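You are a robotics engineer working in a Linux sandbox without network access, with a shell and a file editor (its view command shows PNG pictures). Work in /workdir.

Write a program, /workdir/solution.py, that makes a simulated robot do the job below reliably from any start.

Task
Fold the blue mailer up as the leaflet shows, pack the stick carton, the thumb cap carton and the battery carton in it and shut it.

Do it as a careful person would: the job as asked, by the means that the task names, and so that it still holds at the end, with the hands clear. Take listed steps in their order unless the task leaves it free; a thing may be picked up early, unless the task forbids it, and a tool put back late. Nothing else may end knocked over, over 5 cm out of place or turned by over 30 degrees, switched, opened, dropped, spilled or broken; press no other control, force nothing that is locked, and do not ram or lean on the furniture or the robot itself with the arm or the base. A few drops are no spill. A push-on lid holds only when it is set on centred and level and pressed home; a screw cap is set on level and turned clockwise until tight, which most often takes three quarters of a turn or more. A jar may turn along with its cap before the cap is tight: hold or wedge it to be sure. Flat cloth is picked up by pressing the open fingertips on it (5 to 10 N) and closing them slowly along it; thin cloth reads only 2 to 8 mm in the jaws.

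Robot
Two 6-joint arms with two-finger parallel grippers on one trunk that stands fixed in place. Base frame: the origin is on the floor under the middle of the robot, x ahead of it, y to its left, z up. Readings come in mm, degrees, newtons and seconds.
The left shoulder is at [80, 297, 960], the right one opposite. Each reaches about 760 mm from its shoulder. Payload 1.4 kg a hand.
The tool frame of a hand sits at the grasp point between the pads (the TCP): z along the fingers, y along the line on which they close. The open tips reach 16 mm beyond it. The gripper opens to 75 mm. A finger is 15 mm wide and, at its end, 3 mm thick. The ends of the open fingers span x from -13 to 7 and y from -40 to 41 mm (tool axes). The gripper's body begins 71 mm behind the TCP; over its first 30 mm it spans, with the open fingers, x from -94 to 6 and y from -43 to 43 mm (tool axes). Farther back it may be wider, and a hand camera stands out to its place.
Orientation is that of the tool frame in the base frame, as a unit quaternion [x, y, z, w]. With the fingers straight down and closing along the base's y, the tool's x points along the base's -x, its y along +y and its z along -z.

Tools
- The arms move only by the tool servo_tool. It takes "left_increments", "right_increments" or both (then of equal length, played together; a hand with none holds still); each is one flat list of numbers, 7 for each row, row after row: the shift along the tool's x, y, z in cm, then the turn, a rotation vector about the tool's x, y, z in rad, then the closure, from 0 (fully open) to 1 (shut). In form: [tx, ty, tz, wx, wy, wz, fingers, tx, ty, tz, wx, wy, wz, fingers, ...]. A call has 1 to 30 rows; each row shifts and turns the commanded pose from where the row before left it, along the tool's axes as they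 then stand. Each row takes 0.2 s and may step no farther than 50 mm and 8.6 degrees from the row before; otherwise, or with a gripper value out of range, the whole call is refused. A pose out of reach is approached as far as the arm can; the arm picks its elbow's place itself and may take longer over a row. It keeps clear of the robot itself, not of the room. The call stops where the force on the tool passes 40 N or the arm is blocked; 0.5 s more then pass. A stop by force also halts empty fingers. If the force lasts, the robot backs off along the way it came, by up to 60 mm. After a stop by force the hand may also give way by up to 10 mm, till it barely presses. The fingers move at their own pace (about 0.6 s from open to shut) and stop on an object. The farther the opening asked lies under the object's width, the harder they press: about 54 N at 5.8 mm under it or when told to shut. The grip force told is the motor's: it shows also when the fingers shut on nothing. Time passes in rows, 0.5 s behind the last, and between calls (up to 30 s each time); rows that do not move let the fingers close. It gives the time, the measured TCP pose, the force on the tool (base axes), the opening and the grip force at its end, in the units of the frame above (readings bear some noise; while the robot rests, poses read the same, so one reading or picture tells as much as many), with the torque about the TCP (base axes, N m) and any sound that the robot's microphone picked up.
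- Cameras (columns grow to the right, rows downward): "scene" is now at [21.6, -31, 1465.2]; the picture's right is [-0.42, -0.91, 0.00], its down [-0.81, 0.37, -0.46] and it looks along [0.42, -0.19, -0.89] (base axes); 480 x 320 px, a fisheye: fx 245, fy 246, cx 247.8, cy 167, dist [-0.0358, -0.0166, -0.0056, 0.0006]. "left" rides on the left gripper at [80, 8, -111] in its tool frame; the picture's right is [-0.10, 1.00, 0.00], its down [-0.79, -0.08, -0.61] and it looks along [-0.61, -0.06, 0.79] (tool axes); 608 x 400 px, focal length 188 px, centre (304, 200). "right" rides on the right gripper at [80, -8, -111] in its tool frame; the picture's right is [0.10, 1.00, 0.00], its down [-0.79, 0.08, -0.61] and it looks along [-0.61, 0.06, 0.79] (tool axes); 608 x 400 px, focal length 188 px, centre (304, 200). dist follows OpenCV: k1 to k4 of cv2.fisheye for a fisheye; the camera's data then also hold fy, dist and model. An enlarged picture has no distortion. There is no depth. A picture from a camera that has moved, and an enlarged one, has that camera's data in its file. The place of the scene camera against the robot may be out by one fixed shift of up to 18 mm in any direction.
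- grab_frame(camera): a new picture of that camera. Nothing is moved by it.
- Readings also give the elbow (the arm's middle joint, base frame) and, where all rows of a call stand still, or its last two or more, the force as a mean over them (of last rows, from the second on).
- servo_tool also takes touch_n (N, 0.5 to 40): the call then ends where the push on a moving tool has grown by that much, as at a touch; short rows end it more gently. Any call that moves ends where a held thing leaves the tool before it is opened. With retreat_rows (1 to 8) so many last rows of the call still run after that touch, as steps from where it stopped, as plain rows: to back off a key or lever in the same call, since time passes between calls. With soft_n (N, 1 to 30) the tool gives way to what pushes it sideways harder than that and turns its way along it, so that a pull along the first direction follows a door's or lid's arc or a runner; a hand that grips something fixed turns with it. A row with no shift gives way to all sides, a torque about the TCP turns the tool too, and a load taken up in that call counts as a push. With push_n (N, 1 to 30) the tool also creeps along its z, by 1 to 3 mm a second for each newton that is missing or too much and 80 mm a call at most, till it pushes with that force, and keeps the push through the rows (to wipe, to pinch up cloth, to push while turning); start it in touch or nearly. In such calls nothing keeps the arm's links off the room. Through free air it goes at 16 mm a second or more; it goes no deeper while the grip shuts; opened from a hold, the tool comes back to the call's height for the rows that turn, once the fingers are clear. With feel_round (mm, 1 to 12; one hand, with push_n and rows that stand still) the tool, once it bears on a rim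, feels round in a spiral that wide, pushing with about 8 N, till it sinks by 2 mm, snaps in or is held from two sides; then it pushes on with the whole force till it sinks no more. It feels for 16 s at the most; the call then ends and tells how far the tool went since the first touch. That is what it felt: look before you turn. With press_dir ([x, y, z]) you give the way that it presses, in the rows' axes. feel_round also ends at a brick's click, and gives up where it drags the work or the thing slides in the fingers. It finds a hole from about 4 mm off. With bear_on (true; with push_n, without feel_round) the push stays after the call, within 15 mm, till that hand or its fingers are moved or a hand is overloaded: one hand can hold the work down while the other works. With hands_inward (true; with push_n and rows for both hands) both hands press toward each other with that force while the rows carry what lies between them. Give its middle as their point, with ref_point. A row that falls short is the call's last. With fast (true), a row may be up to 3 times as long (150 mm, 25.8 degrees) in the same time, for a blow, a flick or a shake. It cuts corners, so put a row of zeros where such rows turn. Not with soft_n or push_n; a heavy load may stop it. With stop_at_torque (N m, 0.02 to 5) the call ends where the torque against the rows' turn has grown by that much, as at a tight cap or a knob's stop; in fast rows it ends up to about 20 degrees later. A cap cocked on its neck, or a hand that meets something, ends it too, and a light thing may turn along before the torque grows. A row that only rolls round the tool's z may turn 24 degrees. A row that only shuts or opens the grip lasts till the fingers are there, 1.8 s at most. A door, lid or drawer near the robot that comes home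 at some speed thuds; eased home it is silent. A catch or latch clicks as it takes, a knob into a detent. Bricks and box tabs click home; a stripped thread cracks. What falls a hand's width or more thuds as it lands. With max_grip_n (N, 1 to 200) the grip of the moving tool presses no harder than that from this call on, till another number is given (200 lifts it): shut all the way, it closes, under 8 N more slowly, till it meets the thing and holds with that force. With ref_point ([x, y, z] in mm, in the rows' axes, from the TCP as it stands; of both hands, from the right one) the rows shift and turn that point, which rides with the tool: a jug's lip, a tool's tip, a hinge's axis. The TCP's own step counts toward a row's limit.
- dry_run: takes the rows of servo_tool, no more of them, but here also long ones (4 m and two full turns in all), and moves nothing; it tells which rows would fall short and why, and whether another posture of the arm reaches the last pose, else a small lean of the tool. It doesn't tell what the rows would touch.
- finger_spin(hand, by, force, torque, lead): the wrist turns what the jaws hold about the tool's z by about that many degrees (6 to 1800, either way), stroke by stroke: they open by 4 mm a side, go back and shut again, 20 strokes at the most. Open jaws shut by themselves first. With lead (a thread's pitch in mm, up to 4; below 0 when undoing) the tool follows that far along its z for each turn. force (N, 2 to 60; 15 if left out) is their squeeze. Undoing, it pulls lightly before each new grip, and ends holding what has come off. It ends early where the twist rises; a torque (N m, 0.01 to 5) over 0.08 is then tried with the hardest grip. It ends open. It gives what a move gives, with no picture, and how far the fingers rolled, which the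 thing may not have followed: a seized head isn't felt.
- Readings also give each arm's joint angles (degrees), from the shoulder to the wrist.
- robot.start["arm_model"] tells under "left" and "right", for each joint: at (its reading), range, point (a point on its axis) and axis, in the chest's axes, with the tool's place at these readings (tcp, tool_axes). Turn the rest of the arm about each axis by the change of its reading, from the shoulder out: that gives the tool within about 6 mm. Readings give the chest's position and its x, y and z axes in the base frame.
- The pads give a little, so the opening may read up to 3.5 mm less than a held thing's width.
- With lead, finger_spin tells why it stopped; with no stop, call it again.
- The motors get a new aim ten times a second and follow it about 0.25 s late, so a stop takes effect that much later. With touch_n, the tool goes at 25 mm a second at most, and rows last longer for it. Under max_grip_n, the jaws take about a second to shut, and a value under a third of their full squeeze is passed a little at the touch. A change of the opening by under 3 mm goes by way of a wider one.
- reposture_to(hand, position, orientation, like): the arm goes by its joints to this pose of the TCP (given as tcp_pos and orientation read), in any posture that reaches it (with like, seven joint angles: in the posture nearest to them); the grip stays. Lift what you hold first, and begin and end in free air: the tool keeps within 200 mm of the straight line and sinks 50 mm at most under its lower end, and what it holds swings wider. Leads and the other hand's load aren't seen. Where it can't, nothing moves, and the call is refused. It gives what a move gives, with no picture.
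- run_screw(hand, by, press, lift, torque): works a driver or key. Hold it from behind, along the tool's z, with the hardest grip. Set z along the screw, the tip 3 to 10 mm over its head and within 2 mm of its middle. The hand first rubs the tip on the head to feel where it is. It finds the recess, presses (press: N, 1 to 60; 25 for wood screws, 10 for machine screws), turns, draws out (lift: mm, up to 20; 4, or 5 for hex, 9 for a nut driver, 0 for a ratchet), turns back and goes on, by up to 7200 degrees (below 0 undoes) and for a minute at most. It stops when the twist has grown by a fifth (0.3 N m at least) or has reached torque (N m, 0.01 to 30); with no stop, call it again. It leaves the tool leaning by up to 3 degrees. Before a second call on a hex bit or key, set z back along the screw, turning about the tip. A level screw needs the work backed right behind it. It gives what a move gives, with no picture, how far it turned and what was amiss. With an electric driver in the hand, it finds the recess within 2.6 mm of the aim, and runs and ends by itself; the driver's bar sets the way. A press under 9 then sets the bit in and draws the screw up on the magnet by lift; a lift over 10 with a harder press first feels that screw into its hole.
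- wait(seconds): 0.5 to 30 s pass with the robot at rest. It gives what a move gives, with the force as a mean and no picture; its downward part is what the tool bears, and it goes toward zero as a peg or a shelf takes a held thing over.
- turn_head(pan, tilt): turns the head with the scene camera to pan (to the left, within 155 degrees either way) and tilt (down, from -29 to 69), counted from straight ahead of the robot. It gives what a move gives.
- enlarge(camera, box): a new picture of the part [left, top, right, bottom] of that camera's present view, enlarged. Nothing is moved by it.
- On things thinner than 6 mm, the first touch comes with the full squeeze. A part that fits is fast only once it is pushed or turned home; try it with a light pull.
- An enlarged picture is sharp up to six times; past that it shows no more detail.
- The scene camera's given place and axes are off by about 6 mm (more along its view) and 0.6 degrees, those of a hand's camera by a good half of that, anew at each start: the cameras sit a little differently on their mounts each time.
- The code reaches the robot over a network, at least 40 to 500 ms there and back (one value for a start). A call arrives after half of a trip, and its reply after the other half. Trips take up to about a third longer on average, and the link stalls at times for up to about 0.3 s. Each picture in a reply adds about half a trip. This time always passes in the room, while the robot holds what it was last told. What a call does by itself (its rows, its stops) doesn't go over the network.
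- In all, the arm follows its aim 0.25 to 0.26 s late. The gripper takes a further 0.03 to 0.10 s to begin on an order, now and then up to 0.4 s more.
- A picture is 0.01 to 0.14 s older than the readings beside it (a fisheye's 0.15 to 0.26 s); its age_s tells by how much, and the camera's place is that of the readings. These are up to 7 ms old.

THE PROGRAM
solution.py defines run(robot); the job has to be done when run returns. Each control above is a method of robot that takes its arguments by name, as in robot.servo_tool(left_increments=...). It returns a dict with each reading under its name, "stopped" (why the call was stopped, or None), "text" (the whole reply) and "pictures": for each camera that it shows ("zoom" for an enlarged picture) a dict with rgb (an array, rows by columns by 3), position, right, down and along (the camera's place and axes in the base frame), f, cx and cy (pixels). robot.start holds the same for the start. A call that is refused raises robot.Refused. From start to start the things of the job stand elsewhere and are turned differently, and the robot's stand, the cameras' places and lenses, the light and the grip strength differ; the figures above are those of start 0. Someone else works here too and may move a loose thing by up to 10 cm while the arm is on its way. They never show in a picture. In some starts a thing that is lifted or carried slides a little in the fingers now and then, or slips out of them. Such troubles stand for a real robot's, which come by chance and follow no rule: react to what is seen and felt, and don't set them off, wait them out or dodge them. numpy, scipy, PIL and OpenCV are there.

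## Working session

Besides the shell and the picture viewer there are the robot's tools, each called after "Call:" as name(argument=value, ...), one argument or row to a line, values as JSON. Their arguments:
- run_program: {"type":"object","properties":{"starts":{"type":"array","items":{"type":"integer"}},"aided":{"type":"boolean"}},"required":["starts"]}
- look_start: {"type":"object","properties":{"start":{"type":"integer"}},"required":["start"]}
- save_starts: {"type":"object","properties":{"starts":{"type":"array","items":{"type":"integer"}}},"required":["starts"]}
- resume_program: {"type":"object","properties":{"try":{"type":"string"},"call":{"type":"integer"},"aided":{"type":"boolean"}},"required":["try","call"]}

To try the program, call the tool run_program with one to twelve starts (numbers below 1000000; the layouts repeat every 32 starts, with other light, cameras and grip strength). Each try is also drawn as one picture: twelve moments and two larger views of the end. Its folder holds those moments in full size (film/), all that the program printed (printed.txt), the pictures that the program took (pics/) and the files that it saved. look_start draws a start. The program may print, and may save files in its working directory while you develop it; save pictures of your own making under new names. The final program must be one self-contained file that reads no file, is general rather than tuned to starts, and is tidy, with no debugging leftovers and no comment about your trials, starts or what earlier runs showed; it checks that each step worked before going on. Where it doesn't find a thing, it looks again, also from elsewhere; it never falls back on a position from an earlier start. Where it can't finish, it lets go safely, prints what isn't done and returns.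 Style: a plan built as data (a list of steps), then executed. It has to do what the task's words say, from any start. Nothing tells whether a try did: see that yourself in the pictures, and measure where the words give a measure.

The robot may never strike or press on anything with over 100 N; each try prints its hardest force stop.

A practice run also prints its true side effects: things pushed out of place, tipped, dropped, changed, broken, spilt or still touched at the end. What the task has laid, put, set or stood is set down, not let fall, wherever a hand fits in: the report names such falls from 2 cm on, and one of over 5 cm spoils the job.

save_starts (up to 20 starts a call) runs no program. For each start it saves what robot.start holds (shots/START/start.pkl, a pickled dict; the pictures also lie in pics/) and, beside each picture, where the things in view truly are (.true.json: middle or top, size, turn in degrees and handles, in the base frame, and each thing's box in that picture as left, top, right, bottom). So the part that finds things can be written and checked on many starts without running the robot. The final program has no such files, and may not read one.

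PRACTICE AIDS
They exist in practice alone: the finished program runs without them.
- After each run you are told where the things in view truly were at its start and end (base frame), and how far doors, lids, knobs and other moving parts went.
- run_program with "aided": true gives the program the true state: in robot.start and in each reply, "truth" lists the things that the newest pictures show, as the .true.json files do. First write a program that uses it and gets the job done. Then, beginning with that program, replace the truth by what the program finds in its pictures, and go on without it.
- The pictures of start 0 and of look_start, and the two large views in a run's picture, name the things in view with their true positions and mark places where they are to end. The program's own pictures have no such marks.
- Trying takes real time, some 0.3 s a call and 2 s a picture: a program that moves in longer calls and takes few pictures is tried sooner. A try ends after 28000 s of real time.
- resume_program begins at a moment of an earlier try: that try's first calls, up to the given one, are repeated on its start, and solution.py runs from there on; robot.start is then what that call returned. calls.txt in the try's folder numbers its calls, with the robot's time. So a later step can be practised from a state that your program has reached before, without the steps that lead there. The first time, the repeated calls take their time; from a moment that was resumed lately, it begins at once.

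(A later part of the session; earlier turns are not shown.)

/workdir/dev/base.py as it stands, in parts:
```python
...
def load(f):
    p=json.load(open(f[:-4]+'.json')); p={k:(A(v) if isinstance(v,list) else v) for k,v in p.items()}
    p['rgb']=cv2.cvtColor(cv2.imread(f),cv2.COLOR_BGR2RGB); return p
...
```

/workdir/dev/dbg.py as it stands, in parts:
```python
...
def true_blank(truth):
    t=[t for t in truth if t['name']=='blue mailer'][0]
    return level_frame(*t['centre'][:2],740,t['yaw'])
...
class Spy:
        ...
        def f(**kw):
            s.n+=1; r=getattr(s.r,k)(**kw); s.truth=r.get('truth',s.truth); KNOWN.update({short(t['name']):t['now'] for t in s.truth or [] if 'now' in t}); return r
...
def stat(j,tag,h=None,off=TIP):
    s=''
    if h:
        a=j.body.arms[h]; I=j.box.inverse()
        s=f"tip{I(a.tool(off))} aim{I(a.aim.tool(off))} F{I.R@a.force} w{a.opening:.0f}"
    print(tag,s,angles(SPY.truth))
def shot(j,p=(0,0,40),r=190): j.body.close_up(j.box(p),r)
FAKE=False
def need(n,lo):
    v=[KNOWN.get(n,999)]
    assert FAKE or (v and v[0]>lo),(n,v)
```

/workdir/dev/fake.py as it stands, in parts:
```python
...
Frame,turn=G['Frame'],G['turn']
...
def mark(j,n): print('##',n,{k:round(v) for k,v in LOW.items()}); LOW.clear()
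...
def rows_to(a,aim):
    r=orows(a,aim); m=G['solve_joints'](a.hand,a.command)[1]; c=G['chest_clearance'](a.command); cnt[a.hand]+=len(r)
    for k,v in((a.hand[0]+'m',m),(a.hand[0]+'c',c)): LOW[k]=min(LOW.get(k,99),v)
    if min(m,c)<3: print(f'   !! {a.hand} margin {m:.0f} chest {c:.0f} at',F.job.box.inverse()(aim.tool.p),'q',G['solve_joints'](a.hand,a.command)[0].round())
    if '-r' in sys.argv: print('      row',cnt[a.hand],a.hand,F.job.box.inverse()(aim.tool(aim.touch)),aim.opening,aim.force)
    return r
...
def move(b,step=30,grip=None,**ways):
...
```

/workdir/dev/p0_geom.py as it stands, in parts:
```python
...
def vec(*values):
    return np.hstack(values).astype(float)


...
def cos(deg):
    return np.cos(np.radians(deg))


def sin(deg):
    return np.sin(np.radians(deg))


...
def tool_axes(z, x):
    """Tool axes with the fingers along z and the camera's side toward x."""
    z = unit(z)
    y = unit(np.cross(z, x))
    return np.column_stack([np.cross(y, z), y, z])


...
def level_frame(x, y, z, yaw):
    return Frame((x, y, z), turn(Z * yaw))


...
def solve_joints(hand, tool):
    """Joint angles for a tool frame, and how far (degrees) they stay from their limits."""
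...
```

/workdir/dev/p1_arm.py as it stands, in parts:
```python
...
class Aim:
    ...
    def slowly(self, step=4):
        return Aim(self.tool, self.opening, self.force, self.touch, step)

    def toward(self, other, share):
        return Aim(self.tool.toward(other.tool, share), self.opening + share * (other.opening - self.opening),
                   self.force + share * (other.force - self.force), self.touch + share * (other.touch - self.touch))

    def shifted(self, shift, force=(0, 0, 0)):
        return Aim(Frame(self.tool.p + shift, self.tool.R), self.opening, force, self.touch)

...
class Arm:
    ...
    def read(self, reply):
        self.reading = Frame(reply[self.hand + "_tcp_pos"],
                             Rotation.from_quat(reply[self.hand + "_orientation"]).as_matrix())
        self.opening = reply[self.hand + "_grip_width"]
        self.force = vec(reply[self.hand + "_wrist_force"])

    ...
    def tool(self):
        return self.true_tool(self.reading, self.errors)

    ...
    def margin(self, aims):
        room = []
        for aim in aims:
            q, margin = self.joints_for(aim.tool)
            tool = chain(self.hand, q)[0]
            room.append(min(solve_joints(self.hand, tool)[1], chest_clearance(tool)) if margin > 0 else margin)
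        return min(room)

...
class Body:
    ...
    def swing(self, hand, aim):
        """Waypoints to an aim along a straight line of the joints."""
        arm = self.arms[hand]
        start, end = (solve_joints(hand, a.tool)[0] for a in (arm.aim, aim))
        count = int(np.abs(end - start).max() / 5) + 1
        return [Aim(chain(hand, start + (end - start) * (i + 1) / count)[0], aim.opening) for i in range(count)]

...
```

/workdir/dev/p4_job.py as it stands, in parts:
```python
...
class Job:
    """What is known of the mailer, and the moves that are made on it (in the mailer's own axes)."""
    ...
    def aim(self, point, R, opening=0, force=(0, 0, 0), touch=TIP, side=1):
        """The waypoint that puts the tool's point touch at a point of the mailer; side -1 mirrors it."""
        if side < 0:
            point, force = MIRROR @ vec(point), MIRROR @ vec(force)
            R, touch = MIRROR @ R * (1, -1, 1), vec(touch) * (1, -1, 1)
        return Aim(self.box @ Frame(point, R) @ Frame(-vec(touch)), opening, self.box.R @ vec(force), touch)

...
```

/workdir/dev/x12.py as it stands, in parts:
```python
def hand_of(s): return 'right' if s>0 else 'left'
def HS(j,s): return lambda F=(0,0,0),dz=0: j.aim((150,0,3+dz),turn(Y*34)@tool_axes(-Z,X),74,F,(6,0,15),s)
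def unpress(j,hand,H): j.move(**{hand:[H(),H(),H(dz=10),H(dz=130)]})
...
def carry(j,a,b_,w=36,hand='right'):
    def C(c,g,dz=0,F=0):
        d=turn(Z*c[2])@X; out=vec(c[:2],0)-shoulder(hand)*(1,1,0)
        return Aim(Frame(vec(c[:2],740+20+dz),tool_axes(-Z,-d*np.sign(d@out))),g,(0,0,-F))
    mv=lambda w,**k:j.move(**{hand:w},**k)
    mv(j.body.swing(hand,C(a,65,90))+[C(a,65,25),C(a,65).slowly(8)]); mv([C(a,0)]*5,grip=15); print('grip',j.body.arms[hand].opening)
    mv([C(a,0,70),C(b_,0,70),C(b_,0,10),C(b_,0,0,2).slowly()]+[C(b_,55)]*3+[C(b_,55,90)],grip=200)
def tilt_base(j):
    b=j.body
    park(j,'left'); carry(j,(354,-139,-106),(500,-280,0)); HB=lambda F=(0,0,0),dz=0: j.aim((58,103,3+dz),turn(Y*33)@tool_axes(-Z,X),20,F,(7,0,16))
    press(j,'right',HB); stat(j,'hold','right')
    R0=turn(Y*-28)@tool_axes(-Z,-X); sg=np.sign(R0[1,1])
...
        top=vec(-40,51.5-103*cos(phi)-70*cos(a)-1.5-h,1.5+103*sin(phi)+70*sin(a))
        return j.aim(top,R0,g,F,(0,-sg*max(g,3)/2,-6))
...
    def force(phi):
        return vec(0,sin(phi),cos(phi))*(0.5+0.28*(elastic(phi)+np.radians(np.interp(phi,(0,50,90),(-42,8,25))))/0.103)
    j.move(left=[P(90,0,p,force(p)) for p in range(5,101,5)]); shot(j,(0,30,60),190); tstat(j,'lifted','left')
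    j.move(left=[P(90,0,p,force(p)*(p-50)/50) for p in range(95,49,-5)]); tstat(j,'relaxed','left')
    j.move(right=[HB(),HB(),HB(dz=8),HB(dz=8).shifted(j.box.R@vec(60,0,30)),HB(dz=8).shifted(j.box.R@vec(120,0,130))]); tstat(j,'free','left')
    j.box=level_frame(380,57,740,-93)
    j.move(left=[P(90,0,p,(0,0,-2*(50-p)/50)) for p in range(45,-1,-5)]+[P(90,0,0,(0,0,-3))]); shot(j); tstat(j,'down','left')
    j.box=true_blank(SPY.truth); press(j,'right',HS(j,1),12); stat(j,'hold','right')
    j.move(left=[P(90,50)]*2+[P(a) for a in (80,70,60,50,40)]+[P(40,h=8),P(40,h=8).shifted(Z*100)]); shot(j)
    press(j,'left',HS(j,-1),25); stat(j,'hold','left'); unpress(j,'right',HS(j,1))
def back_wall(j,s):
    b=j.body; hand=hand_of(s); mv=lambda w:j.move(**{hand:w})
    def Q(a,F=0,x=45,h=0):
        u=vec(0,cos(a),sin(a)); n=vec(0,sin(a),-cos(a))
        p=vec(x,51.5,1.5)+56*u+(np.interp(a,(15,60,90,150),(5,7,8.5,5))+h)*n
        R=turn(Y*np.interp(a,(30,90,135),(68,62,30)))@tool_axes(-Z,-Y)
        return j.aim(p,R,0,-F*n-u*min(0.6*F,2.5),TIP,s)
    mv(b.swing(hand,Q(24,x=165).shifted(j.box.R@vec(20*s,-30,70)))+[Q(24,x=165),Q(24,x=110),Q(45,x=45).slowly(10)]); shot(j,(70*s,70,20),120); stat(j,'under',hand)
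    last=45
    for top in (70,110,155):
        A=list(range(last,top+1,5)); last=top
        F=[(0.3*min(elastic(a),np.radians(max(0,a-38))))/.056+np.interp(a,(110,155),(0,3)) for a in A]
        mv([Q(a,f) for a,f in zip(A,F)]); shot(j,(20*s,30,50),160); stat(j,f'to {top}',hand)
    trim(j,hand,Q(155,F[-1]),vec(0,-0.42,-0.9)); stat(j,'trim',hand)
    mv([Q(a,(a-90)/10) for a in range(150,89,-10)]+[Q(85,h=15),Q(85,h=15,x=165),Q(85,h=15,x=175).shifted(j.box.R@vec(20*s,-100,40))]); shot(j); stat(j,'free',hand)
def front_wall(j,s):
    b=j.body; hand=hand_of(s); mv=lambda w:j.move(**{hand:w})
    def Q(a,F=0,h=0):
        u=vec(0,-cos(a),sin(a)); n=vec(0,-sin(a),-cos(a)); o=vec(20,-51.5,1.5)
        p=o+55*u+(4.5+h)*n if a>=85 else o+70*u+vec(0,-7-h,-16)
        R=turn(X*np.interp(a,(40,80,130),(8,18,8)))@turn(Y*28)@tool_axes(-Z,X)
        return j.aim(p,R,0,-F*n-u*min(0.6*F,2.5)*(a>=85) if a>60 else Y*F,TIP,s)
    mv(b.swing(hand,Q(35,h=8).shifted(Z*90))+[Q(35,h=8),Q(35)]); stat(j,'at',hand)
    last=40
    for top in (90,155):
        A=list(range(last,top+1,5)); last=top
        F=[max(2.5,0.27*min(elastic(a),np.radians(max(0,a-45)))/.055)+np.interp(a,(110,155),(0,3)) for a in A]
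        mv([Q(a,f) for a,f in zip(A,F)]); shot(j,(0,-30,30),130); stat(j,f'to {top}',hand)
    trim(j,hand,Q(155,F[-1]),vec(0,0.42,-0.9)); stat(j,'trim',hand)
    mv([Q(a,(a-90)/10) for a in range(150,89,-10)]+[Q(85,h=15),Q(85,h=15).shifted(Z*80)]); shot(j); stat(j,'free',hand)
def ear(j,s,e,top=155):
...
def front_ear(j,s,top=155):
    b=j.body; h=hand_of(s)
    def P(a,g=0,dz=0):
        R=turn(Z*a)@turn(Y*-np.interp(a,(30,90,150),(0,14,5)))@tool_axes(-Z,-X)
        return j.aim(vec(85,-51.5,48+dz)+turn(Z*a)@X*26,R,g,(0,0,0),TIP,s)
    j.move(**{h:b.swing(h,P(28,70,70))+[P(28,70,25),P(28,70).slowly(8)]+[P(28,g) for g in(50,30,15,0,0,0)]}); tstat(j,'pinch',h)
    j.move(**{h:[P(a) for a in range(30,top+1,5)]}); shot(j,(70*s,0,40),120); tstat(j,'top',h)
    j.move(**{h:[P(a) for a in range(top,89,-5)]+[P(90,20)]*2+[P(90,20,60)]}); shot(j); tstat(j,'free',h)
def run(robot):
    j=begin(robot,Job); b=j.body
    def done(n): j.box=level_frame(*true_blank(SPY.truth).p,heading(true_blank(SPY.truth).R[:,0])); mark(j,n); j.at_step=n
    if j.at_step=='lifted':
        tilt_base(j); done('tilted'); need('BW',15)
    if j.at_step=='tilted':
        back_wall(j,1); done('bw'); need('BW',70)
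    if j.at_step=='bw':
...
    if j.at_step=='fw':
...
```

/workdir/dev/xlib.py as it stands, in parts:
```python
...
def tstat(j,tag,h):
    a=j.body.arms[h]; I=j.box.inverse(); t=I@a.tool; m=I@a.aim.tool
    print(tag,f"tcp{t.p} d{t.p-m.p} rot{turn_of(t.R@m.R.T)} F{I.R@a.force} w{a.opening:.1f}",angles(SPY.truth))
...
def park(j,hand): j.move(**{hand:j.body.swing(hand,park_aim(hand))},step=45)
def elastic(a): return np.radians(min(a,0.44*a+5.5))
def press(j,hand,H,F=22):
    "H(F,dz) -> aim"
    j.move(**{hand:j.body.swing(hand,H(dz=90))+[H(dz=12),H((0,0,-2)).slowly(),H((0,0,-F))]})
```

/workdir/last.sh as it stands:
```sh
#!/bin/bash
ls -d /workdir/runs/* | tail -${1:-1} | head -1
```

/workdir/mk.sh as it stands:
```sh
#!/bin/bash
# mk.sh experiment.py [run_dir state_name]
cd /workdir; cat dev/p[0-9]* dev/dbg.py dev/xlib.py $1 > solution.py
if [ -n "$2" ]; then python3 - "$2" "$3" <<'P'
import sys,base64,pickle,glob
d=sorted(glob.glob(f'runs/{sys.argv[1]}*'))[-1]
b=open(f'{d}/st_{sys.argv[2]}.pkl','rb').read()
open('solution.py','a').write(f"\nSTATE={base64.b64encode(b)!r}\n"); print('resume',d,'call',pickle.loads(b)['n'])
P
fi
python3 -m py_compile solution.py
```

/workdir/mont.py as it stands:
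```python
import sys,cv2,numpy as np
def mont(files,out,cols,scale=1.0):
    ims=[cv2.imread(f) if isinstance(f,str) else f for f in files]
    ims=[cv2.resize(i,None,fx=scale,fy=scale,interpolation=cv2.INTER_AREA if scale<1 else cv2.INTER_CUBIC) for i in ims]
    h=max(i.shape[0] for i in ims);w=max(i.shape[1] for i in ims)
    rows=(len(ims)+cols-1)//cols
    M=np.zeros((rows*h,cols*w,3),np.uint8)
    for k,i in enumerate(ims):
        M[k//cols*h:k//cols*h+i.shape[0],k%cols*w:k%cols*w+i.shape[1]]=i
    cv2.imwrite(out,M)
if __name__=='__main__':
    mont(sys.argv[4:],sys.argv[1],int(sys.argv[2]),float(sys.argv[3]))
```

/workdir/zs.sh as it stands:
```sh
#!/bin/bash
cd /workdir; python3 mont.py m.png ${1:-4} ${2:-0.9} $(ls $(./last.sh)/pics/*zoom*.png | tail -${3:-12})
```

```bash
cd /workdir; head -20 $(./last.sh)/printed.txt; ./zs.sh 6 0.62 18
```

```text
grip 35.3
hold tip[55.1 97.4 -0.2] aim[ 52.1 103.    6.8] F[ 2.  -1.8 22.5] w20 M(406,57,742) -83 t0 
up tip[-28.3 -22.9  55.3] aim[-29.7 -25.   52.1] F[-2.2 -5.6  1.2] w57 M(406,57,744) -83 t3 BW=3 FW=88
pinch tcp[-36.1 -50.   68. ] d[1.1 1.5 1.8] rot[ 0.9 -0.3 -0.6] F[ 2.4 -0.   0.6] w2.7 M(406,57,743) -83 t2 BW=2 FW=88
lifted tcp[-34.9  60.5 167.1] d[ 2.3 -8.9 -0.5] rot[-1.6 -0.1 -0.7] F[ 0.1 -7.1 -0.7] w2.7 M(459,64,793) -83 t92 BW=92 FW=1 RLW=1 ROW=1
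relaxed tcp[-33.9 -13.2 146.6] d[3.2 1.5 1.5] rot[ 0.9 -0.4 -1.1] F[1.7 2.8 1.4] w2.7 M(426,60,783) -83 t53 BW=52 FW=37 RLW=1 ROW=1
free tcp[-34.3 -14.1 146.5] d[2.9 0.6 1.4] rot[ 0.7 -0.4 -1. ] F[ 0.6  2.4 -0.2] w2.7 M(426,60,783) -83 t52 BW=52 FW=37 RLW=1 ROW=1
down tcp[-35.5 -49.6  64.6] d[ 1.7  1.9 -1.6] rot[ 0.6 -0.4 -0. ] F[-0.5 -1.6  2.3] w2.7 M(385,60,742) -92 t0 BW=38 FW=89 RLW=1 ROW=1
hold tip[148.9  -3.8   3.8] aim[144.5   0.    5.5] F[ 2.3 -2.6 16.4] w74 M(385,60,742) -92 t0 BW=38 FW=89 RWT=1
hold tip[-146.3   -5.9    3.2] aim[-144.5    0.     5.5] F[-1.3 -2.6 28.1] w73 M(385,60,742) -92 t0 LWT=1 RWT=1
## tilted call 73 M(385,60,742) -92 t0 LWT=2 RWT=1
under tip[ 67.7 109.1  37.6] aim[45.  95.6 36.6] F[9.3 2.3 1.3] w0 M(385,60,749) -92 t5 BW=42 LFE=2 LOW=4 LWT=2 RBE=1 RLW=-2 RWT=1
to 70 tip[63.8 92.  57.4] aim[45.  77.7 51.6] F[10.6  2.9  3.3] w0 M(386,61,754) -92 t7 BW=56 LBE=-2 LFE=3 LOW=5 LWT=3 Lid=-4 RBE=11 RLW=-5 RWT=1
to 110 tip[62.3 52.8 46.5] aim[45.  39.2 56.6] F[7.4 2.6 1.3] w0 M(382,62,759) -93 t10 BW=87 LBE=-8 LFE=3 LLW=-4 LOW=7 LWT=4 RBE=7 RLW=-11 ROW=-1 RWT=1
to 155 tip[79.3 39.1 20.2] aim[45.   2.9 29.7] F[14.2  9.8  8.6] w0 M(375,64,759) -96 t10 BW=87 LBE=-10 LFE=4 LLW=-6 LOW=8 LWT=3 RBE=22 RLW=-8 ROW=-4 RWT=1
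   miss 6.7
   miss 4.9
   miss 3.4
trim tip[82.6 37.6 16.4] aim[45.   2.9 29.7] F[13.5  8.7  9. ] w0 M(375,64,757) -96 t9 BW=87 LBE=-10 LFE=4 LOW=8 LWT=3 RBE=22 RLW=-9 ROW=-4 RWT=1
free tip[194.3 -21.7  94.2] aim[195.  -20.5  95.3] F[ 0.   2.  -1.7] w0 M(374,63,742) -96 t0 LBE=-2 LFE=1 LWT=3 RBE=9
```

View /workdir/m.png

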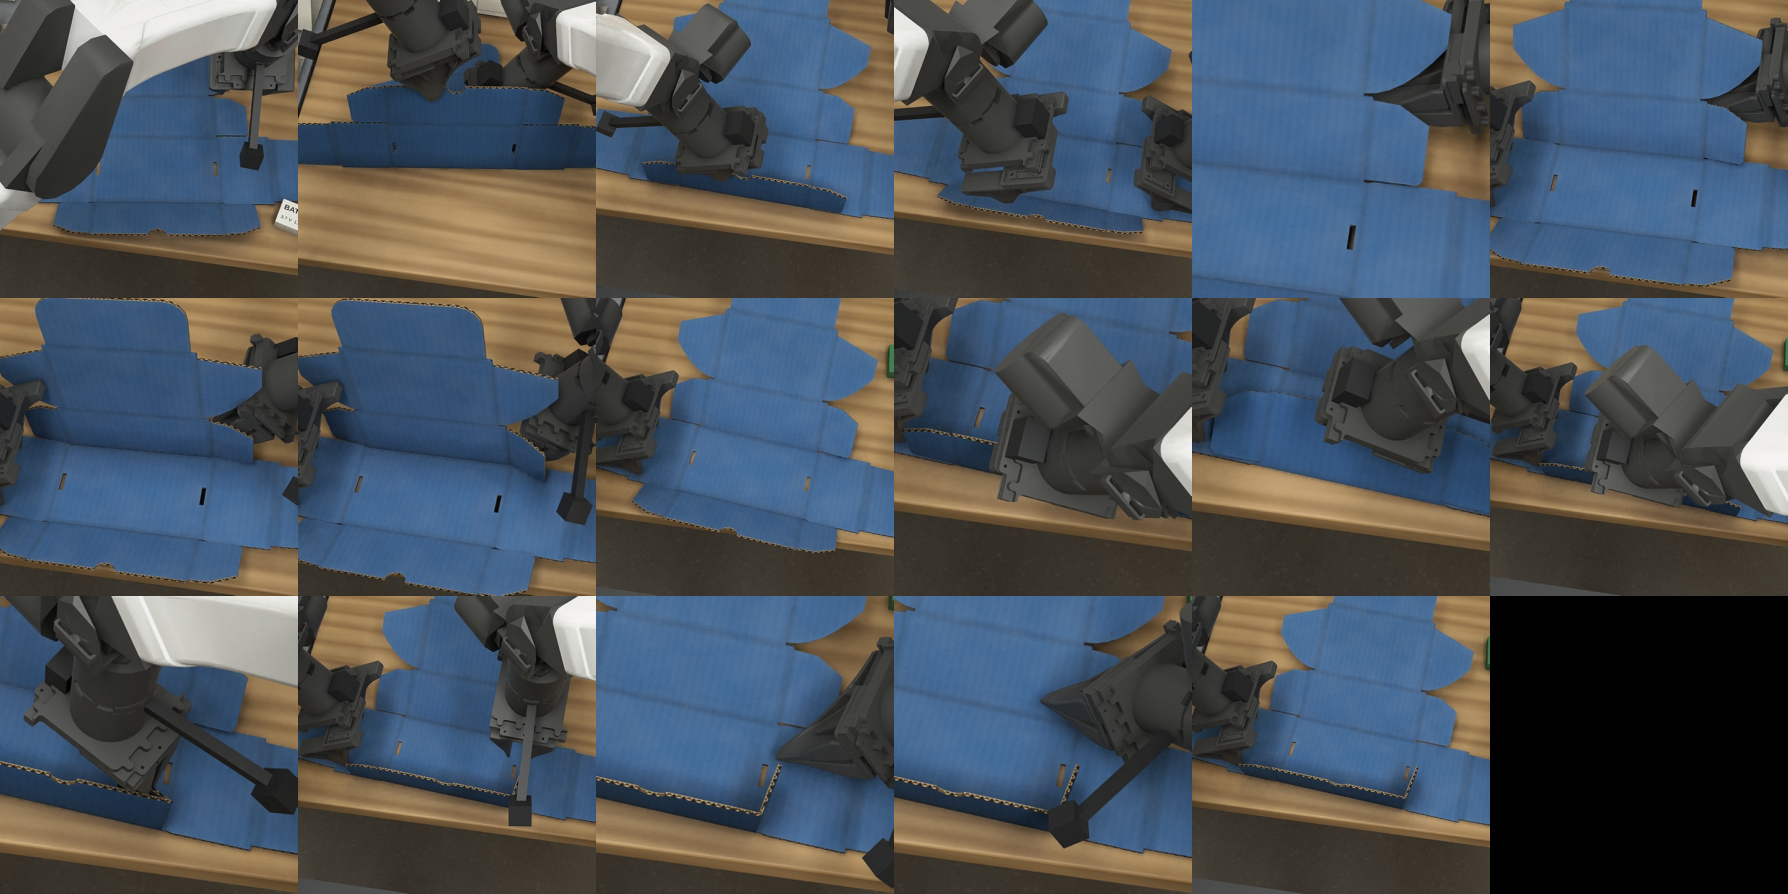

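```bash
cd /workdir
python3 - <<'E'
s=open('dev/x12.py').read()
a=s.index("def tilt_base"); b=s.index("def back_wall")
s=s[:a]+'''def HB(j): return lambda F=(0,0,0),dz=0: j.aim((50,200,3+dz),turn(Z*-35)@turn(Y*36)@tool_axes(-Z,X),12,F,(6,0,15))
def PF(j):
    R0=turn(Y*-28)@tool_axes(-Z,-X); sg=np.sign(R0[1,1])
    def P(a,g=56,phi=0,F=(0,0,0),h=0):
        t=np.interp(phi,(80,150),(0,TILT))
        top=vec(-40,51.5-103*cos(phi)-70*cos(a-t)-1.5-h,1.5+103*sin(phi)+70*sin(a-t))
        return j.aim(top,turn(X*t)@R0,g,F,(0,-sg*max(g,3)/2,-6))
    return P
TILT=0
def catch(j):
    b=j.body; P=PF(j)
    press(j,'right',HB(j)); stat(j,'hold','right')
    j.move(left=b.swing('left',P(24,h=10).shifted(Z*60))+[P(24,h=10),P(24).slowly()]+[P(25,F=(0,2,0)),P(28,F=(0,4,0))]+[P(a,F=(0,4,0)) for a in range(30,91,4)]); stat(j,'up','left')
    j.move(left=[P(90,g,F=(0,3,0)) for g in (40,30,20,10,0,0,0)]); tstat(j,'pinch','left'); assert b.arms['left'].opening>1 or FAKE
def tilt_base(j):
    b=j.body; P=PF(j); H=HB(j)
    def force(phi,k=1):
        Fn=(0.28*(elastic(phi)+np.radians(np.interp(phi,(0,50,90,150),(-42,8,25,45))))+np.interp(phi,(130,155),(0,.4)))/0.103
        return vec(0,sin(phi),cos(phi))*Fn*k+vec(0,cos(phi),-sin(phi))*np.interp(phi,(0,20,60,110,150),(0,5,8,8,4))
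    for lo,hi in((5,60),(65,110),(115,155)):
        j.move(left=[P(90,0,p,force(p)) for p in range(lo,hi+1,5)]); shot(j,(0,70,60),190); tstat(j,f'phi {hi}','left')
    j.move(left=[P(90,0,p,force(p,(p-90)/70)*np.interp(p,(95,120),(0.2,1))) for p in range(150,94,-5)]); tstat(j,'relaxed','left')
    j.move(right=[H(),H(),H(dz=8),H(dz=50),H(dz=150).shifted(j.box.R@vec(80,-60,0))]); tstat(j,'free','left'); park(j,'right')
    j.box=level_frame(380,57,740,-90)
    j.move(left=[P(90,0,p,(0,0,-2)) for p in range(90,-1,-5)]+[P(90,0,0,(0,0,-3))]); shot(j); tstat(j,'down','left')
    j.move(left=[P(90,50)]*2+[P(a) for a in (80,70,60,50,40,30)]+[P(30,h=8),P(30,h=8).shifted(Z*100)]); shot(j)
'''+s[b:]
s=s.replace("j.aim((150,0,3+dz),turn(Y*34)@tool_axes(-Z,X),74","j.aim((150,-8,3+dz),turn(Y*36)@tool_axes(-Z,X),62")
s=s.replace("-F*n-u*min(0.6*F,2.5)*(a>=85) if a>60","-F*n-u*np.interp(a,(80,90,110,130),(0,1,1,-0.5)) if a>60")
s=s.replace("np.radians(max(0,a-45)))/.055)+np.interp(a,(110,155),(0,3))","np.radians(max(0,a-35)))/.055)+np.interp(a,(130,155),(0,8))")
a=s.index("    if j.at_step=='lifted'")
s=s[:a]+'''    if j.at_step=='lifted':
        park(j,'left'); carry(j,(354,-139,-106),(500,-280,0)); carry(j,(583,-174,2),(400,-300,0),40); catch(j); mark(j,'caught'); j.at_step='caught'
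    if j.at_step=='caught':
        tilt_base(j); done('bw'); need('BW',70)
    if j.at_step=='bw':
        press(j,'left',HS(j,-1),22); front_wall(j,1); done('fw'); need('FW',70)
    if j.at_step=='fw':
        front_ear(j,1); ear(j,1,1); done('ears')
'''
s=s.replace("carry(j,(583,-174,2),(400,-300,0),40); ","")
open('dev/x12.py','w').write(s)
E
./mk.sh dev/x12.py 032 lifted; python3 dev/fake.py | grep -E '##|!!'
```

```text
resume runs/032_start11 call 52
   !! right margin 2 chest 340 at [ 59.6 180.3  78.7] q [ 28.  74.  28.  44.  67. -26.]
   !! right margin 0 chest 344 at [ 56.4 189.   54.7] q [ 28.  84.  14.  50.  67. -26.]
   !! right margin 0 chest 348 at [ 53.2 197.7  30.7] q [ 28.  86.  16.  45.  67. -26.]
   !! right margin 0 chest 346 at [ 53.2 197.7  26.7] q [ 28.  86.  16.  45.  68. -26.]
   !! right margin 0 chest 344 at [ 53.2 197.7  22.7] q [ 28.  87.  16.  45.  68. -26.]
   !! right margin 0 chest 343 at [ 53.2 197.7  18.7] q [ 28.  88.  15.  45.  68. -26.]
   !! right margin 0 chest 329 at [ 53.2 197.7  18.7] q [ 28.  92.  14.  48.  69. -26.]
   !! right margin 0 chest 314 at [ 53.2 197.7  18.7] q [ 28.  94.  15.  51.  70. -26.]
   !! right margin 0 chest 298 at [ 53.2 197.7  18.7] q [ 28.  96.  16.  53.  71. -26.]
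   !! right margin 0 chest 282 at [ 53.2 197.7  18.7] q [ 28.  99.  17.  54.  73. -26.]
## caught {'lm': 12, 'lc': 78, 'rm': 0, 'rc': 99}
   !! right margin 0 chest 296 at [ 53.2 197.7  18.7] q [ 28.  97.  16.  53.  72. -26.]
   !! right margin 0 chest 310 at [ 53.2 197.7  18.7] q [ 28.  95.  15.  51.  71. -26.]
   !! right margin 0 chest 323 at [ 53.2 197.7  18.7] q [ 28.  93.  14.  49.  69. -26.]
   !! right margin 0 chest 336 at [ 53.2 197.7  18.7] q [ 28.  90.  15.  47.  68. -26.]
   !! right margin 0 chest 348 at [ 53.2 197.7  18.7] q [ 28.  87.  16.  44.  67. -26.]
   !! right margin 0 chest 348 at [ 53.2 197.7  18.7] q [ 28.  87.  16.  44.  67. -26.]
   !! right margin 0 chest 350 at [ 53.2 197.7  26.7] q [ 28.  85.  16.  46.  67. -26.]
   !! right margin 0 chest 348 at [ 53.2 197.7  47.7] q [ 28.  82.  16.  48.  67. -26.]
   !! right margin 0 chest 346 at [ 53.2 197.7  68.7] q [ 28.  80.  16.  50.  67. -26.]
   !! right margin 0 chest 348 at [ 69.2 185.7  88.7] q [ 26.  76.  21.  50.  67. -27.]
## bw {'lm': 16, 'lc': 66, 'rm': 0, 'rc': 99}
## fw {'lm': 35, 'lc': 99, 'rm': 19, 'rc': 11}
## ears {'rm': 17, 'rc': 57}
```

```bash
cd /workdir; cat > dev/scan.py <<'E'
import glob,pickle,itertools
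exec(''.join(open(f).read() for f in sorted(glob.glob('/workdir/dev/p[0-9]*'))))
class R0: start=pickle.load(open('/workdir/shots/11/start.pkl','rb'))
j=Job(R0)
def mg(hand,a):
    arm=j.body.arms[hand]; import copy; c=copy.copy(arm); c.rows_to(a); return min(arm.margin([a]),solve_joints(hand,c.command)[1])
BOXES=[(380,55,0),(380,130,0),(405,55,0),(405,130,0),(380,55,-15),(380,130,-15),(405,55,-15),(430,55,-15)]
def row(tag,hand,f):
    o=[]
    for x,y,w in BOXES: j.box=level_frame(x,y,740,w-90); r=f(); o.append(min(mg(hand,a) for a in (r if isinstance(r,list) else [r])))
    print(f'{tag:28s}',' '.join(f'{v:4.0f}' for v in o))
print(BOXES)
E
cat > /tmp/s1.py <<'E'
exec(open('/workdir/dev/scan.py').read())
for p in((60,138),(65,195),(110,185)):
  for az,l in((0,36),(-20,40),(-45,40)):
    row(f'hold {p} {az} {l}','right',lambda:j.aim((*p,3),turn(Z*az)@turn(Y*l)@tool_axes(-Z,X),12,(0,0,-15),(6,0,15)))
for t,l in((0,28),(0,40),(15,28),(15,40)):
    row(f'pinch150 {t} {l}','left',lambda:j.aim((-40,141-70*sin(t),53+70*cos(t)),turn(X*t)@turn(Y*-l)@tool_axes(-Z,-X),0,(0,-3,-10),(0,0,-6)))
E
python3 /tmp/s1.py
```

```text
[(380, 55, 0), (380, 130, 0), (405, 55, 0), (405, 130, 0), (380, 55, -15), (380, 130, -15), (405, 55, -15), (430, 55, -15)]
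hold (60, 138) 0 36            23    6   11   -4   50   34   39   27
hold (60, 138) -20 40          44   27   33   16   69   51   58   47
hold (60, 138) -45 40          56   36   46   26   68   54   65   54
hold (65, 195) 0 36            -3  -17  -15  -29   28   15   16    4
hold (65, 195) -20 40          19    4    7   -7   48   33   36   25
hold (65, 195) -45 40          32   14   21    4   56   38   45   34
hold (110, 185) 0 36            8   -3   -4  -15   44   33   31   19
hold (110, 185) -20 40         31   18   19    7   64   52   52   40
hold (110, 185) -45 40         46   30   34   19   68   58   62   51
pinch150 0 28                  19   24    7   14    2   10  -10  -21
pinch150 0 40                  27   28   15   18    5    9   -7  -19
pinch150 15 28                 52   42   44   41   38   29   29   18
pinch150 15 40                 50   38   48   38   35   23   31   19
```

```bash
cd /workdir; python3 - <<'E'
s=open('dev/x12.py').read()
s=s.replace("j.aim((50,200,3+dz),turn(Z*-35)@turn(Y*36)@tool_axes(-Z,X),12","j.aim((62,200,3+dz),turn(Z*-15)@turn(Y*38)@tool_axes(-Z,X),12").replace("TILT=0","TILT=8")
s=s.replace("def catch(j):",'''def drag(j,goal,N=4):
    b=j.body; start=j.box
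    def D(s,share,N=N,dz=0,k=0):
        p=vec(110*s,0,3); way=goal(p)-start(p)
        j.box=start.toward(goal,share); a=j.aim((110,0,3+dz),turn(Y*25)@tool_axes(-Z,X),30,(0,0,-N),(5,0,15),s)
        a.force=a.force+k*0.45*N*way/max(10,np.linalg.norm(way)); return a
    both=lambda f,**k:j.move(**{hand_of(s):f(s) for s in(1,-1)},**k)
    both(lambda s:b.swing(hand_of(s),D(s,0,0,80))+[D(s,0,0,80)]); both(lambda s:[D(s,0,0,12),D(s,0,1).slowly(),D(s,0),D(s,0)])
    both(lambda s:[D(s,0,k=1)]+[D(s,t,k=1) for t in np.linspace(0,1,6)]+[D(s,1,k=1)],step=12); stat(j,'drag','left'); stat(j,'drag','right')
    both(lambda s:[D(s,1),D(s,1,0),D(s,1,0,10),D(s,1,0,80)]); j.box=true_blank(SPY.truth); stat(j,'dragged')
def catch(j):''')
s=s.replace("(500,-280,0)); catch(j)","(500,-280,0)); drag(j,level_frame(385,57,740,-98)); mark(j,'dragged'); park(j,'left'); catch(j)").replace("level_frame(380,57,740,-90)","level_frame(385,57,740,-93)")
open('dev/x12.py','w').write(s)
E
./mk.sh dev/x12.py 032 lifted; python3 dev/fake.py | grep -E '##|!!'
```

```text
resume runs/032_start11 call 52
## dragged {'lm': 12, 'lc': 99, 'rm': 16, 'rc': 99}
## caught {'lm': 12, 'lc': 70, 'rm': 19, 'rc': 99}
## bw {'lm': 25, 'lc': 73, 'rm': 15, 'rc': 99}
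## fw {'lm': 31, 'lc': 99, 'rm': 19, 'rc': 15}
## ears {'rm': 14, 'rc': 58}
```

Call:
resume_program(
  try="032_start11",
  call=52,
  aided=true,
)

```text
start 11: the program crashed; ended at 189 s after 14 calls; force stops 0; side effects: none; picture: runs/045_start11/film.png
truly, at the start (base frame, mm): blue mailer middle [407.0, 59.0, 741.0], turned -83.0 degrees; stick carton middle [381.0, -243.0, 748.0], turned 163.0 degrees; blue mailer inside top [411.0, 59.0, 743.0], turned -83.0 degrees; thumb cap carton middle [583.0, -174.0, 748.0], turned 2.0 degrees; battery carton middle [354.0, -139.0, 748.0], turned -106.0 degrees; blue mailer front wall middle [321.0, 48.0, 741.0], turned to 0.0 degrees (shut 90.0, open 0.0); blue mailer right front ear middle [336.0, -59.0, 741.0], turned to -0.0 degrees (shut 90.0, open 0.0); blue mailer left front ear middle [308.0, 155.0, 741.0], turned to -0.0 degrees (shut 90.0, open 0.0); blue mailer right inner wall middle [432.0, -140.0, 741.0], turned to -0.0 degrees (shut 90.0, open 0.0); blue mailer right wall top middle [428.0, -103.0, 741.0], turned to -0.0 degrees (shut 90.0, open 0.0); blue mailer right outer wall middle [423.0, -64.0, 741.0], turned to -0.0 degrees (shut 90.0, open 0.0); blue mailer left outer wall middle [391.0, 182.0, 741.0], turned to -0.0 degrees (shut 90.0, open 0.0); blue mailer left wall top middle [386.0, 220.0, 741.0], turned to -0.0 degrees (shut 90.0, open 0.0); blue mailer back wall middle [493.0, 70.0, 741.0], turned to -0.0 degrees (shut 90.0, open 0.0); blue mailer right back ear middle [505.0, -37.0, 741.0], turned to 0.0 degrees (shut 90.0, open 0.0); blue mailer left inner wall middle [381.0, 258.0, 741.0], turned to -0.0 degrees (shut 90.0, open 0.0)
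truly, at the end (base frame, mm): blue mailer middle [439.0, 55.0, 742.0], turned -90.0 degrees; stick carton middle [381.0, -243.0, 748.0], turned 163.0 degrees; blue mailer inside top [443.0, 55.0, 743.0], turned -90.0 degrees; thumb cap carton middle [583.0, -174.0, 748.0], turned 2.0 degrees; battery carton middle [501.0, -280.0, 748.0], turned 177.0 degrees; blue mailer right lid wing middle [610.0, -48.0, 742.0], turned to 0.7 degrees (shut 90.0, open 0.0); blue mailer front wall middle [356.0, 55.0, 759.0], turned to 29.7 degrees (shut 90.0, open 0.0); blue mailer lid middle [611.0, 55.0, 742.0], turned to -0.0 degrees (shut 90.0, open 0.0); blue mailer right back ear middle [524.0, -53.0, 742.0], turned to 0.1 degrees (shut 90.0, open 0.0); blue mailer left front ear middle [358.0, 163.0, 758.0], turned to 0.0 degrees (shut 90.0, open 0.0); blue mailer back wall middle [526.0, 55.0, 742.0], turned to 0.0 degrees (shut 90.0, open 0.0); blue mailer tuck flap middle [693.0, 54.0, 742.0], turned to 0.2 degrees (shut 90.0, open 0.0); blue mailer left outer wall middle [439.0, 179.0, 742.0], turned to -0.0 degrees (shut 90.0, open 0.0); blue mailer right front ear middle [357.0, -52.0, 758.0], turned to 0.0 degrees (shut 90.0, open 0.0); blue mailer left wall top middle [439.0, 218.0, 742.0], turned to 0.1 degrees (shut 90.0, open 0.0); blue mailer right outer wall middle [438.0, -69.0, 742.0], turned to -0.0 degrees (shut 90.0, open 0.0)
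truly, parts that move: blue mailer front wall turns from 90 (shut) to 0 (open) degrees: 0 at the start, 0 to 31.4 on the way, 29.7 at the end; blue mailer right front ear turns from 90 (shut) to 0 (open) degrees: -0 at the start, -0 to -0 on the way, 0 at the end; blue mailer left front ear turns from 90 (shut) to 0 (open) degrees: -0 at the start, -0 to -0 on the way, 0 at the end; blue mailer right inner wall turns from 90 (shut) to 0 (open) degrees: -0 at the start, -0 to -0 on the way, 0 at the end; blue mailer right wall top turns from 90 (shut) to 0 (open) degrees: -0 at the start, -0 to 0.2 on the way, 0.2 at the end; blue mailer right outer wall turns from 90 (shut) to 0 (open) degrees: -0 at the start, -0 to 0.1 on the way, -0 at the end; blue mailer left outer wall turns from 90 (shut) to 0 (open) degrees: -0 at the start, -0 to 0.1 on the way, -0 at the end; blue mailer left wall top turns from 90 (shut) to 0 (open) degrees: -0 at the start, -0 to 0.1 on the way, 0.1 at the end
grip 35.3
drag tip[-107.4   -2.1    5.9] aim[-105.     0.     4.2] F[-1.2 -4.3  6.1] w30 M(400,56,741) -89 t0 FW=31
drag tip[104.3   7.7   6.1] aim[105.   -0.    4.2] F[0.1 3.5 2.9] w30 M(400,56,741) -89 t0 FW=31
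dragged  M(400,56,742) -89 t0 FW=31
## dragged call 61 M(400,56,742) -89 t0 FW=31
STOPPED stopped in row 29 (right hand): the arm was blocked (hand on something outside); the commanded pose is now the measured one
hold tip[ 57.2 195.8   9.2] aim[ 57.2 195.8   9.2] F[ 2.9 -9.7  1.3] w12 M(400,56,742) -89 t0 RLW=1
up tip[-28.9  -1.3  58.6] aim[-29.7 -25.   52.1] F[-1.  -3.1  0.1] w56 M(439,55,742) -90 t0 FW=30 RLW=1
pinch tcp[-36.8 -34.   70.5] d[ 0.4 17.5  4.3] rot[ 3.7 -0.3  0.2] F[ 0.7  1.7 -0.1] w0.0 M(439,55,742) -90 t0 FW=30 RLW=1
Traceback (most recent call last):
  File "solution.py", line 782, in run
    park(j,'left'); carry(j,(354,-139,-106),(500,-280,0)); drag(j,level_frame(385,57,740,-98)); mark(j,'dragged'); park(j,'left'); catch(j); mark(j,'caught'); j.at_step='caught'
                                                                                                                                   ~~~~~^^^
  File "solution.py", line 710, in catch
    j.move(left=[P(90,g,F=(0,3,0)) for g in (40,30,20,10,0,0,0)]); tstat(j,'pinch','left'); assert b.arms['left'].opening>1 or FAKE
                                                                                                   ^^^^^^^^^^^^^^^^^^^^^^^^^^^^^^^^
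AssertionError
```

```bash
cd /workdir; head -20 $(./last.sh)/printed.txt; ./zs.sh 6 0.62 18
```

```text
grip 35.3
drag tip[-107.4   -2.1    5.9] aim[-105.     0.     4.2] F[-1.2 -4.3  6.1] w30 M(400,56,741) -89 t0 FW=31
drag tip[104.3   7.7   6.1] aim[105.   -0.    4.2] F[0.1 3.5 2.9] w30 M(400,56,741) -89 t0 FW=31
dragged  M(400,56,742) -89 t0 FW=31
## dragged call 61 M(400,56,742) -89 t0 FW=31
STOPPED stopped in row 29 (right hand): the arm was blocked (hand on something outside); the commanded pose is now the measured one
hold tip[ 57.2 195.8   9.2] aim[ 57.2 195.8   9.2] F[ 2.9 -9.7  1.3] w12 M(400,56,742) -89 t0 RLW=1
up tip[-28.9  -1.3  58.6] aim[-29.7 -25.   52.1] F[-1.  -3.1  0.1] w56 M(439,55,742) -90 t0 FW=30 RLW=1
pinch tcp[-36.8 -34.   70.5] d[ 0.4 17.5  4.3] rot[ 3.7 -0.3  0.2] F[ 0.7  1.7 -0.1] w0.0 M(439,55,742) -90 t0 FW=30 RLW=1
Traceback (most recent call last):
  File "solution.py", line 782, in run
    park(j,'left'); carry(j,(354,-139,-106),(500,-280,0)); drag(j,level_frame(385,57,740,-98)); mark(j,'dragged'); park(j,'left'); catch(j); mark(j,'caught'); j.at_step='caught'
                                                                                                                                   ~~~~~^^^
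  File "solution.py", line 710, in catch
    j.move(left=[P(90,g,F=(0,3,0)) for g in (40,30,20,10,0,0,0)]); tstat(j,'pinch','left'); assert b.arms['left'].opening>1 or FAKE
                                                                                                   ^^^^^^^^^^^^^^^^^^^^^^^^^^^^^^^^
```

View /workdir/m.png

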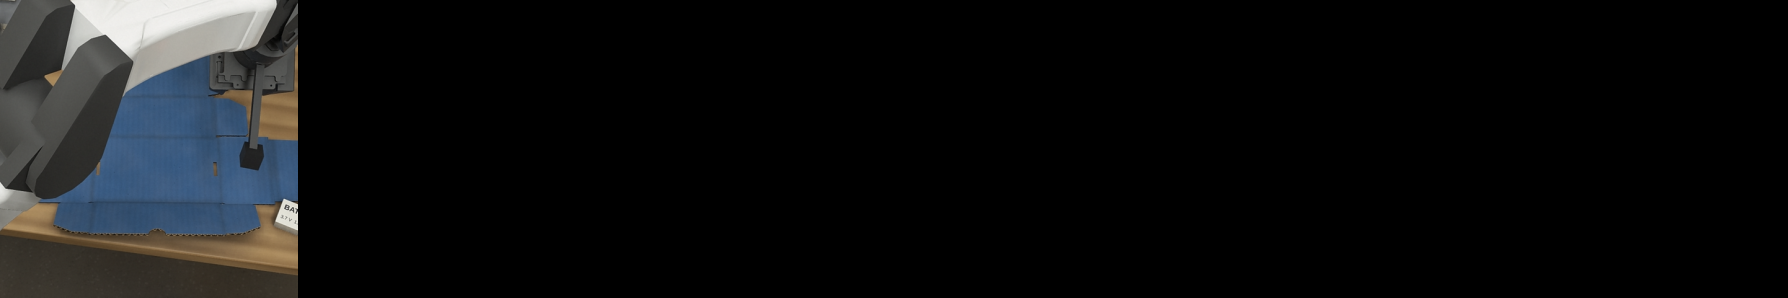

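```bash
cd /workdir
python3 - <<'E'
s=open('dev/x12.py').read()
s=s.replace("def drag(j,goal,N=4):",'''def close_in(j,aims,mask=(1,1,0),tries=4,tol=3):
    off={h:np.zeros(3) for h in aims}
    for _ in range(tries):
        miss={h:(a.tool(a.touch)-j.body.arms[h].tool(a.touch))*mask for h,a in aims.items()}; print('   miss',*miss.values())
        if max(map(np.linalg.norm,miss.values()))<tol: break
        for h in aims: off[h]=off[h]+0.9*miss[h]
        j.move(step=10,**{h:[a.shifted(off[h],a.force)] for h,a in aims.items()})
def drag(j,goal,N=7):''')
s=s.replace("[D(s,1,k=1)],step=12);","[D(s,1,k=1)],step=12); close_in(j,{hand_of(s):D(s,1,k=1) for s in(1,-1)});")
s=s.replace("press(j,'right',HB(j));","press(j,'right',HB(j),13); print('lead',b.arms['right'].command.p-b.arms['right'].reading.p);")
open('dev/x12.py','w').write(s)
E
./mk.sh dev/x12.py 032 lifted; python3 dev/fake.py | grep -E '##|!!'
```

```text
resume runs/032_start11 call 52
## dragged {'lm': 12, 'lc': 99, 'rm': 16, 'rc': 99}
## caught {'lm': 12, 'lc': 70, 'rm': 19, 'rc': 99}
## bw {'lm': 25, 'lc': 73, 'rm': 15, 'rc': 99}
## fw {'lm': 31, 'lc': 99, 'rm': 19, 'rc': 15}
## ears {'rm': 14, 'rc': 58}
```

Call:
resume_program(
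  try="032_start11",
  call=52,
  aided=true,
)

```text
start 11: the program crashed; ended at 217 s after 28 calls; force stops 0; side effects: none; picture: runs/046_start11/film.png
truly, at the start (base frame, mm): blue mailer middle [407.0, 59.0, 741.0], turned -83.0 degrees; stick carton middle [381.0, -243.0, 748.0], turned 163.0 degrees; blue mailer inside top [411.0, 59.0, 743.0], turned -83.0 degrees; thumb cap carton middle [583.0, -174.0, 748.0], turned 2.0 degrees; battery carton middle [354.0, -139.0, 748.0], turned -106.0 degrees; blue mailer front wall middle [321.0, 48.0, 741.0], turned to 0.0 degrees (shut 90.0, open 0.0); blue mailer right front ear middle [336.0, -59.0, 741.0], turned to -0.0 degrees (shut 90.0, open 0.0); blue mailer left front ear middle [308.0, 155.0, 741.0], turned to -0.0 degrees (shut 90.0, open 0.0); blue mailer right inner wall middle [432.0, -140.0, 741.0], turned to -0.0 degrees (shut 90.0, open 0.0); blue mailer right wall top middle [428.0, -103.0, 741.0], turned to -0.0 degrees (shut 90.0, open 0.0); blue mailer right outer wall middle [423.0, -64.0, 741.0], turned to -0.0 degrees (shut 90.0, open 0.0); blue mailer left outer wall middle [391.0, 182.0, 741.0], turned to -0.0 degrees (shut 90.0, open 0.0); blue mailer left wall top middle [386.0, 220.0, 741.0], turned to -0.0 degrees (shut 90.0, open 0.0); blue mailer back wall middle [493.0, 70.0, 741.0], turned to -0.0 degrees (shut 90.0, open 0.0); blue mailer right back ear middle [505.0, -37.0, 741.0], turned to 0.0 degrees (shut 90.0, open 0.0); blue mailer left inner wall middle [381.0, 258.0, 741.0], turned to -0.0 degrees (shut 90.0, open 0.0)
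truly, at the end (base frame, mm): blue mailer middle [402.0, 59.0, 743.0], turned -92.0 degrees; stick carton middle [381.0, -243.0, 748.0], turned 163.0 degrees; blue mailer inside top [406.0, 59.0, 744.0], turned -92.0 degrees; thumb cap carton middle [583.0, -174.0, 748.0], turned 2.0 degrees; battery carton middle [499.0, -279.0, 748.0], turned 178.0 degrees; blue mailer front wall middle [325.0, 63.0, 769.0], turned to 42.1 degrees (shut 90.0, open 0.0); blue mailer left front ear middle [331.0, 170.0, 768.0], turned to 0.0 degrees (shut 90.0, open 0.0); blue mailer right front ear middle [321.0, -45.0, 768.0], turned to -0.3 degrees (shut 90.0, open 0.0); blue mailer left outer wall middle [407.0, 183.0, 743.0], turned to 0.0 degrees (shut 90.0, open 0.0); blue mailer left wall top middle [409.0, 222.0, 743.0], turned to 0.1 degrees (shut 90.0, open 0.0); blue mailer right outer wall middle [397.0, -64.0, 743.0], turned to 0.0 degrees (shut 90.0, open 0.0); blue mailer left inner wall middle [411.0, 260.0, 743.0], turned to -0.0 degrees (shut 90.0, open 0.0); blue mailer back wall middle [489.0, 56.0, 742.0], turned to 1.5 degrees (shut 90.0, open 0.0); blue mailer left back ear middle [492.0, 163.0, 742.0], turned to 0.2 degrees (shut 90.0, open 0.0); blue mailer right wall top middle [395.0, -103.0, 743.0], turned to 0.3 degrees (shut 90.0, open 0.0); blue mailer right back ear middle [483.0, -52.0, 742.0], turned to 1.3 degrees (shut 90.0, open 0.0)
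truly, parts that move: blue mailer front wall turns from 90 (shut) to 0 (open) degrees: 0 at the start, 0 to 107.8 on the way, 42.1 at the end; blue mailer right front ear turns from 90 (shut) to 0 (open) degrees: -0 at the start, -0.3 to -0 on the way, -0.3 at the end; blue mailer left front ear turns from 90 (shut) to 0 (open) degrees: -0 at the start, -0 to -0 on the way, 0 at the end; blue mailer right inner wall turns from 90 (shut) to 0 (open) degrees: -0 at the start, -0 to 0.1 on the way, 0.1 at the end; blue mailer right wall top turns from 90 (shut) to 0 (open) degrees: -0 at the start, -0 to 0.4 on the way, 0.3 at the end; blue mailer right outer wall turns from 90 (shut) to 0 (open) degrees: -0 at the start, -0 to 0.6 on the way, 0 at the end; blue mailer left outer wall turns from 90 (shut) to 0 (open) degrees: -0 at the start, -0.1 to 0.3 on the way, 0 at the end; blue mailer left wall top turns from 90 (shut) to 0 (open) degrees: -0 at the start, -0 to 0.1 on the way, 0.1 at the end
grip 35.3
   miss [-7.9  1.1 -0. ] [-0.  -3.4 -0. ]
   miss [-2.   0.3 -0. ] [-0.5 -0.5 -0. ]
drag tip[-105.6    0.4    5.6] aim[-102.     0.4    4.2] F[-1.1 -4.6  9. ] w30 M(397,56,741) -92 t0 FW=31
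drag tip[105.1   2.    5.3] aim[105.   -7.2   4.2] F[-1.   5.5  4.9] w30 M(397,56,741) -92 t0 FW=31
dragged  M(397,56,742) -92 t0 FW=31
## dragged call 62 M(397,56,742) -92 t0 FW=31
lead [-45.9 -30.3 -80.5]
hold tip[ 59.5 196.8   1.8] aim[ 56.8 201.4   5.9] F[ 2.1 -3.3 16.3] w12 M(397,56,742) -92 t0 
up tip[-28.6 -23.6  55. ] aim[-29.7 -25.   52.1] F[-1.3 -5.6  1.1] w56 M(397,56,742) -92 t0 FW=90
pinch tcp[-36.4 -49.5  68.3] d[0.8 2.  2.1] rot[ 0.2 -0.1  0.1] F[-0.7 -0.4  1. ] w2.7 M(397,57,742) -92 t0 FW=90
## caught call 67 M(397,57,742) -92 t0 FW=90
phi 60 tcp[-43.5 -21.1 138.5] d[ -6.3 -21.1 -16.9] rot[-5.2  1.7 -1.1] F[-0.7 -5.2  1. ] w2.7 M(410,63,788) -94 t29 BW=13 FW=68 Lid=16 RLW=2
phi 110 tcp[-46.9   8.7 129.8] d[ -9.7 -74.2 -33.1] rot[-18.2   3.6  -1.5] F[ -1.8 -10.1   2.9] w2.7 M(426,67,783) -96 t28 BW=16 FW=80 Lid=11 RBE=1 RLW=2
phi 155 tcp[-49.1  41.1  67.9] d[-11.9 -94.7 -41.4] rot[-21.9   4.2  -2.1] F[-1.2 -8.5  5. ] w3.0 M(463,65,744) -98 t2 FW=108 RBE=2 RLW=2
relaxed tcp[-39.1  39.7 154.8] d[ -1.9 -18.9 -14.1] rot[-4.2  1.2 -2.1] F[ 0.9  1.3 -1.8] w2.7 M(473,55,798) -95 t35 BW=12 FW=59 Lid=22 RBE=1 RLW=2 ROW=1
free tcp[-36.6  46.5 155.6] d[  0.5 -12.1 -13.3] rot[-3.   0.5 -1.3] F[ 0.4  1.9 -0.9] w2.7 M(487,52,806) -93 t27 BW=8 FW=65 RBE=1
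down tcp[-38.6 -48.4  67.4] d[-1.4  3.1  1.1] rot[ 1.1  0.5 -0.1] F[-0.4 -0.6  6.8] w2.7 M(391,61,741) -93 t0 BW=2 FW=89 RBE=1
## bw call 80 M(402,59,743) -92 t2 BW=2 FW=42 RBE=1
Traceback (most recent call last):
  File "solution.py", line 791, in run
    tilt_base(j); done('bw'); need('BW',70)
                              ~~~~^^^^^^^^^
  File "solution.py", line 578, in need
    assert FAKE or (v and v[0]>lo),(n,v)
           ^^^^^^^^^^^^^^^^^^^^^^^
AssertionError: ('BW', [1.5])
```

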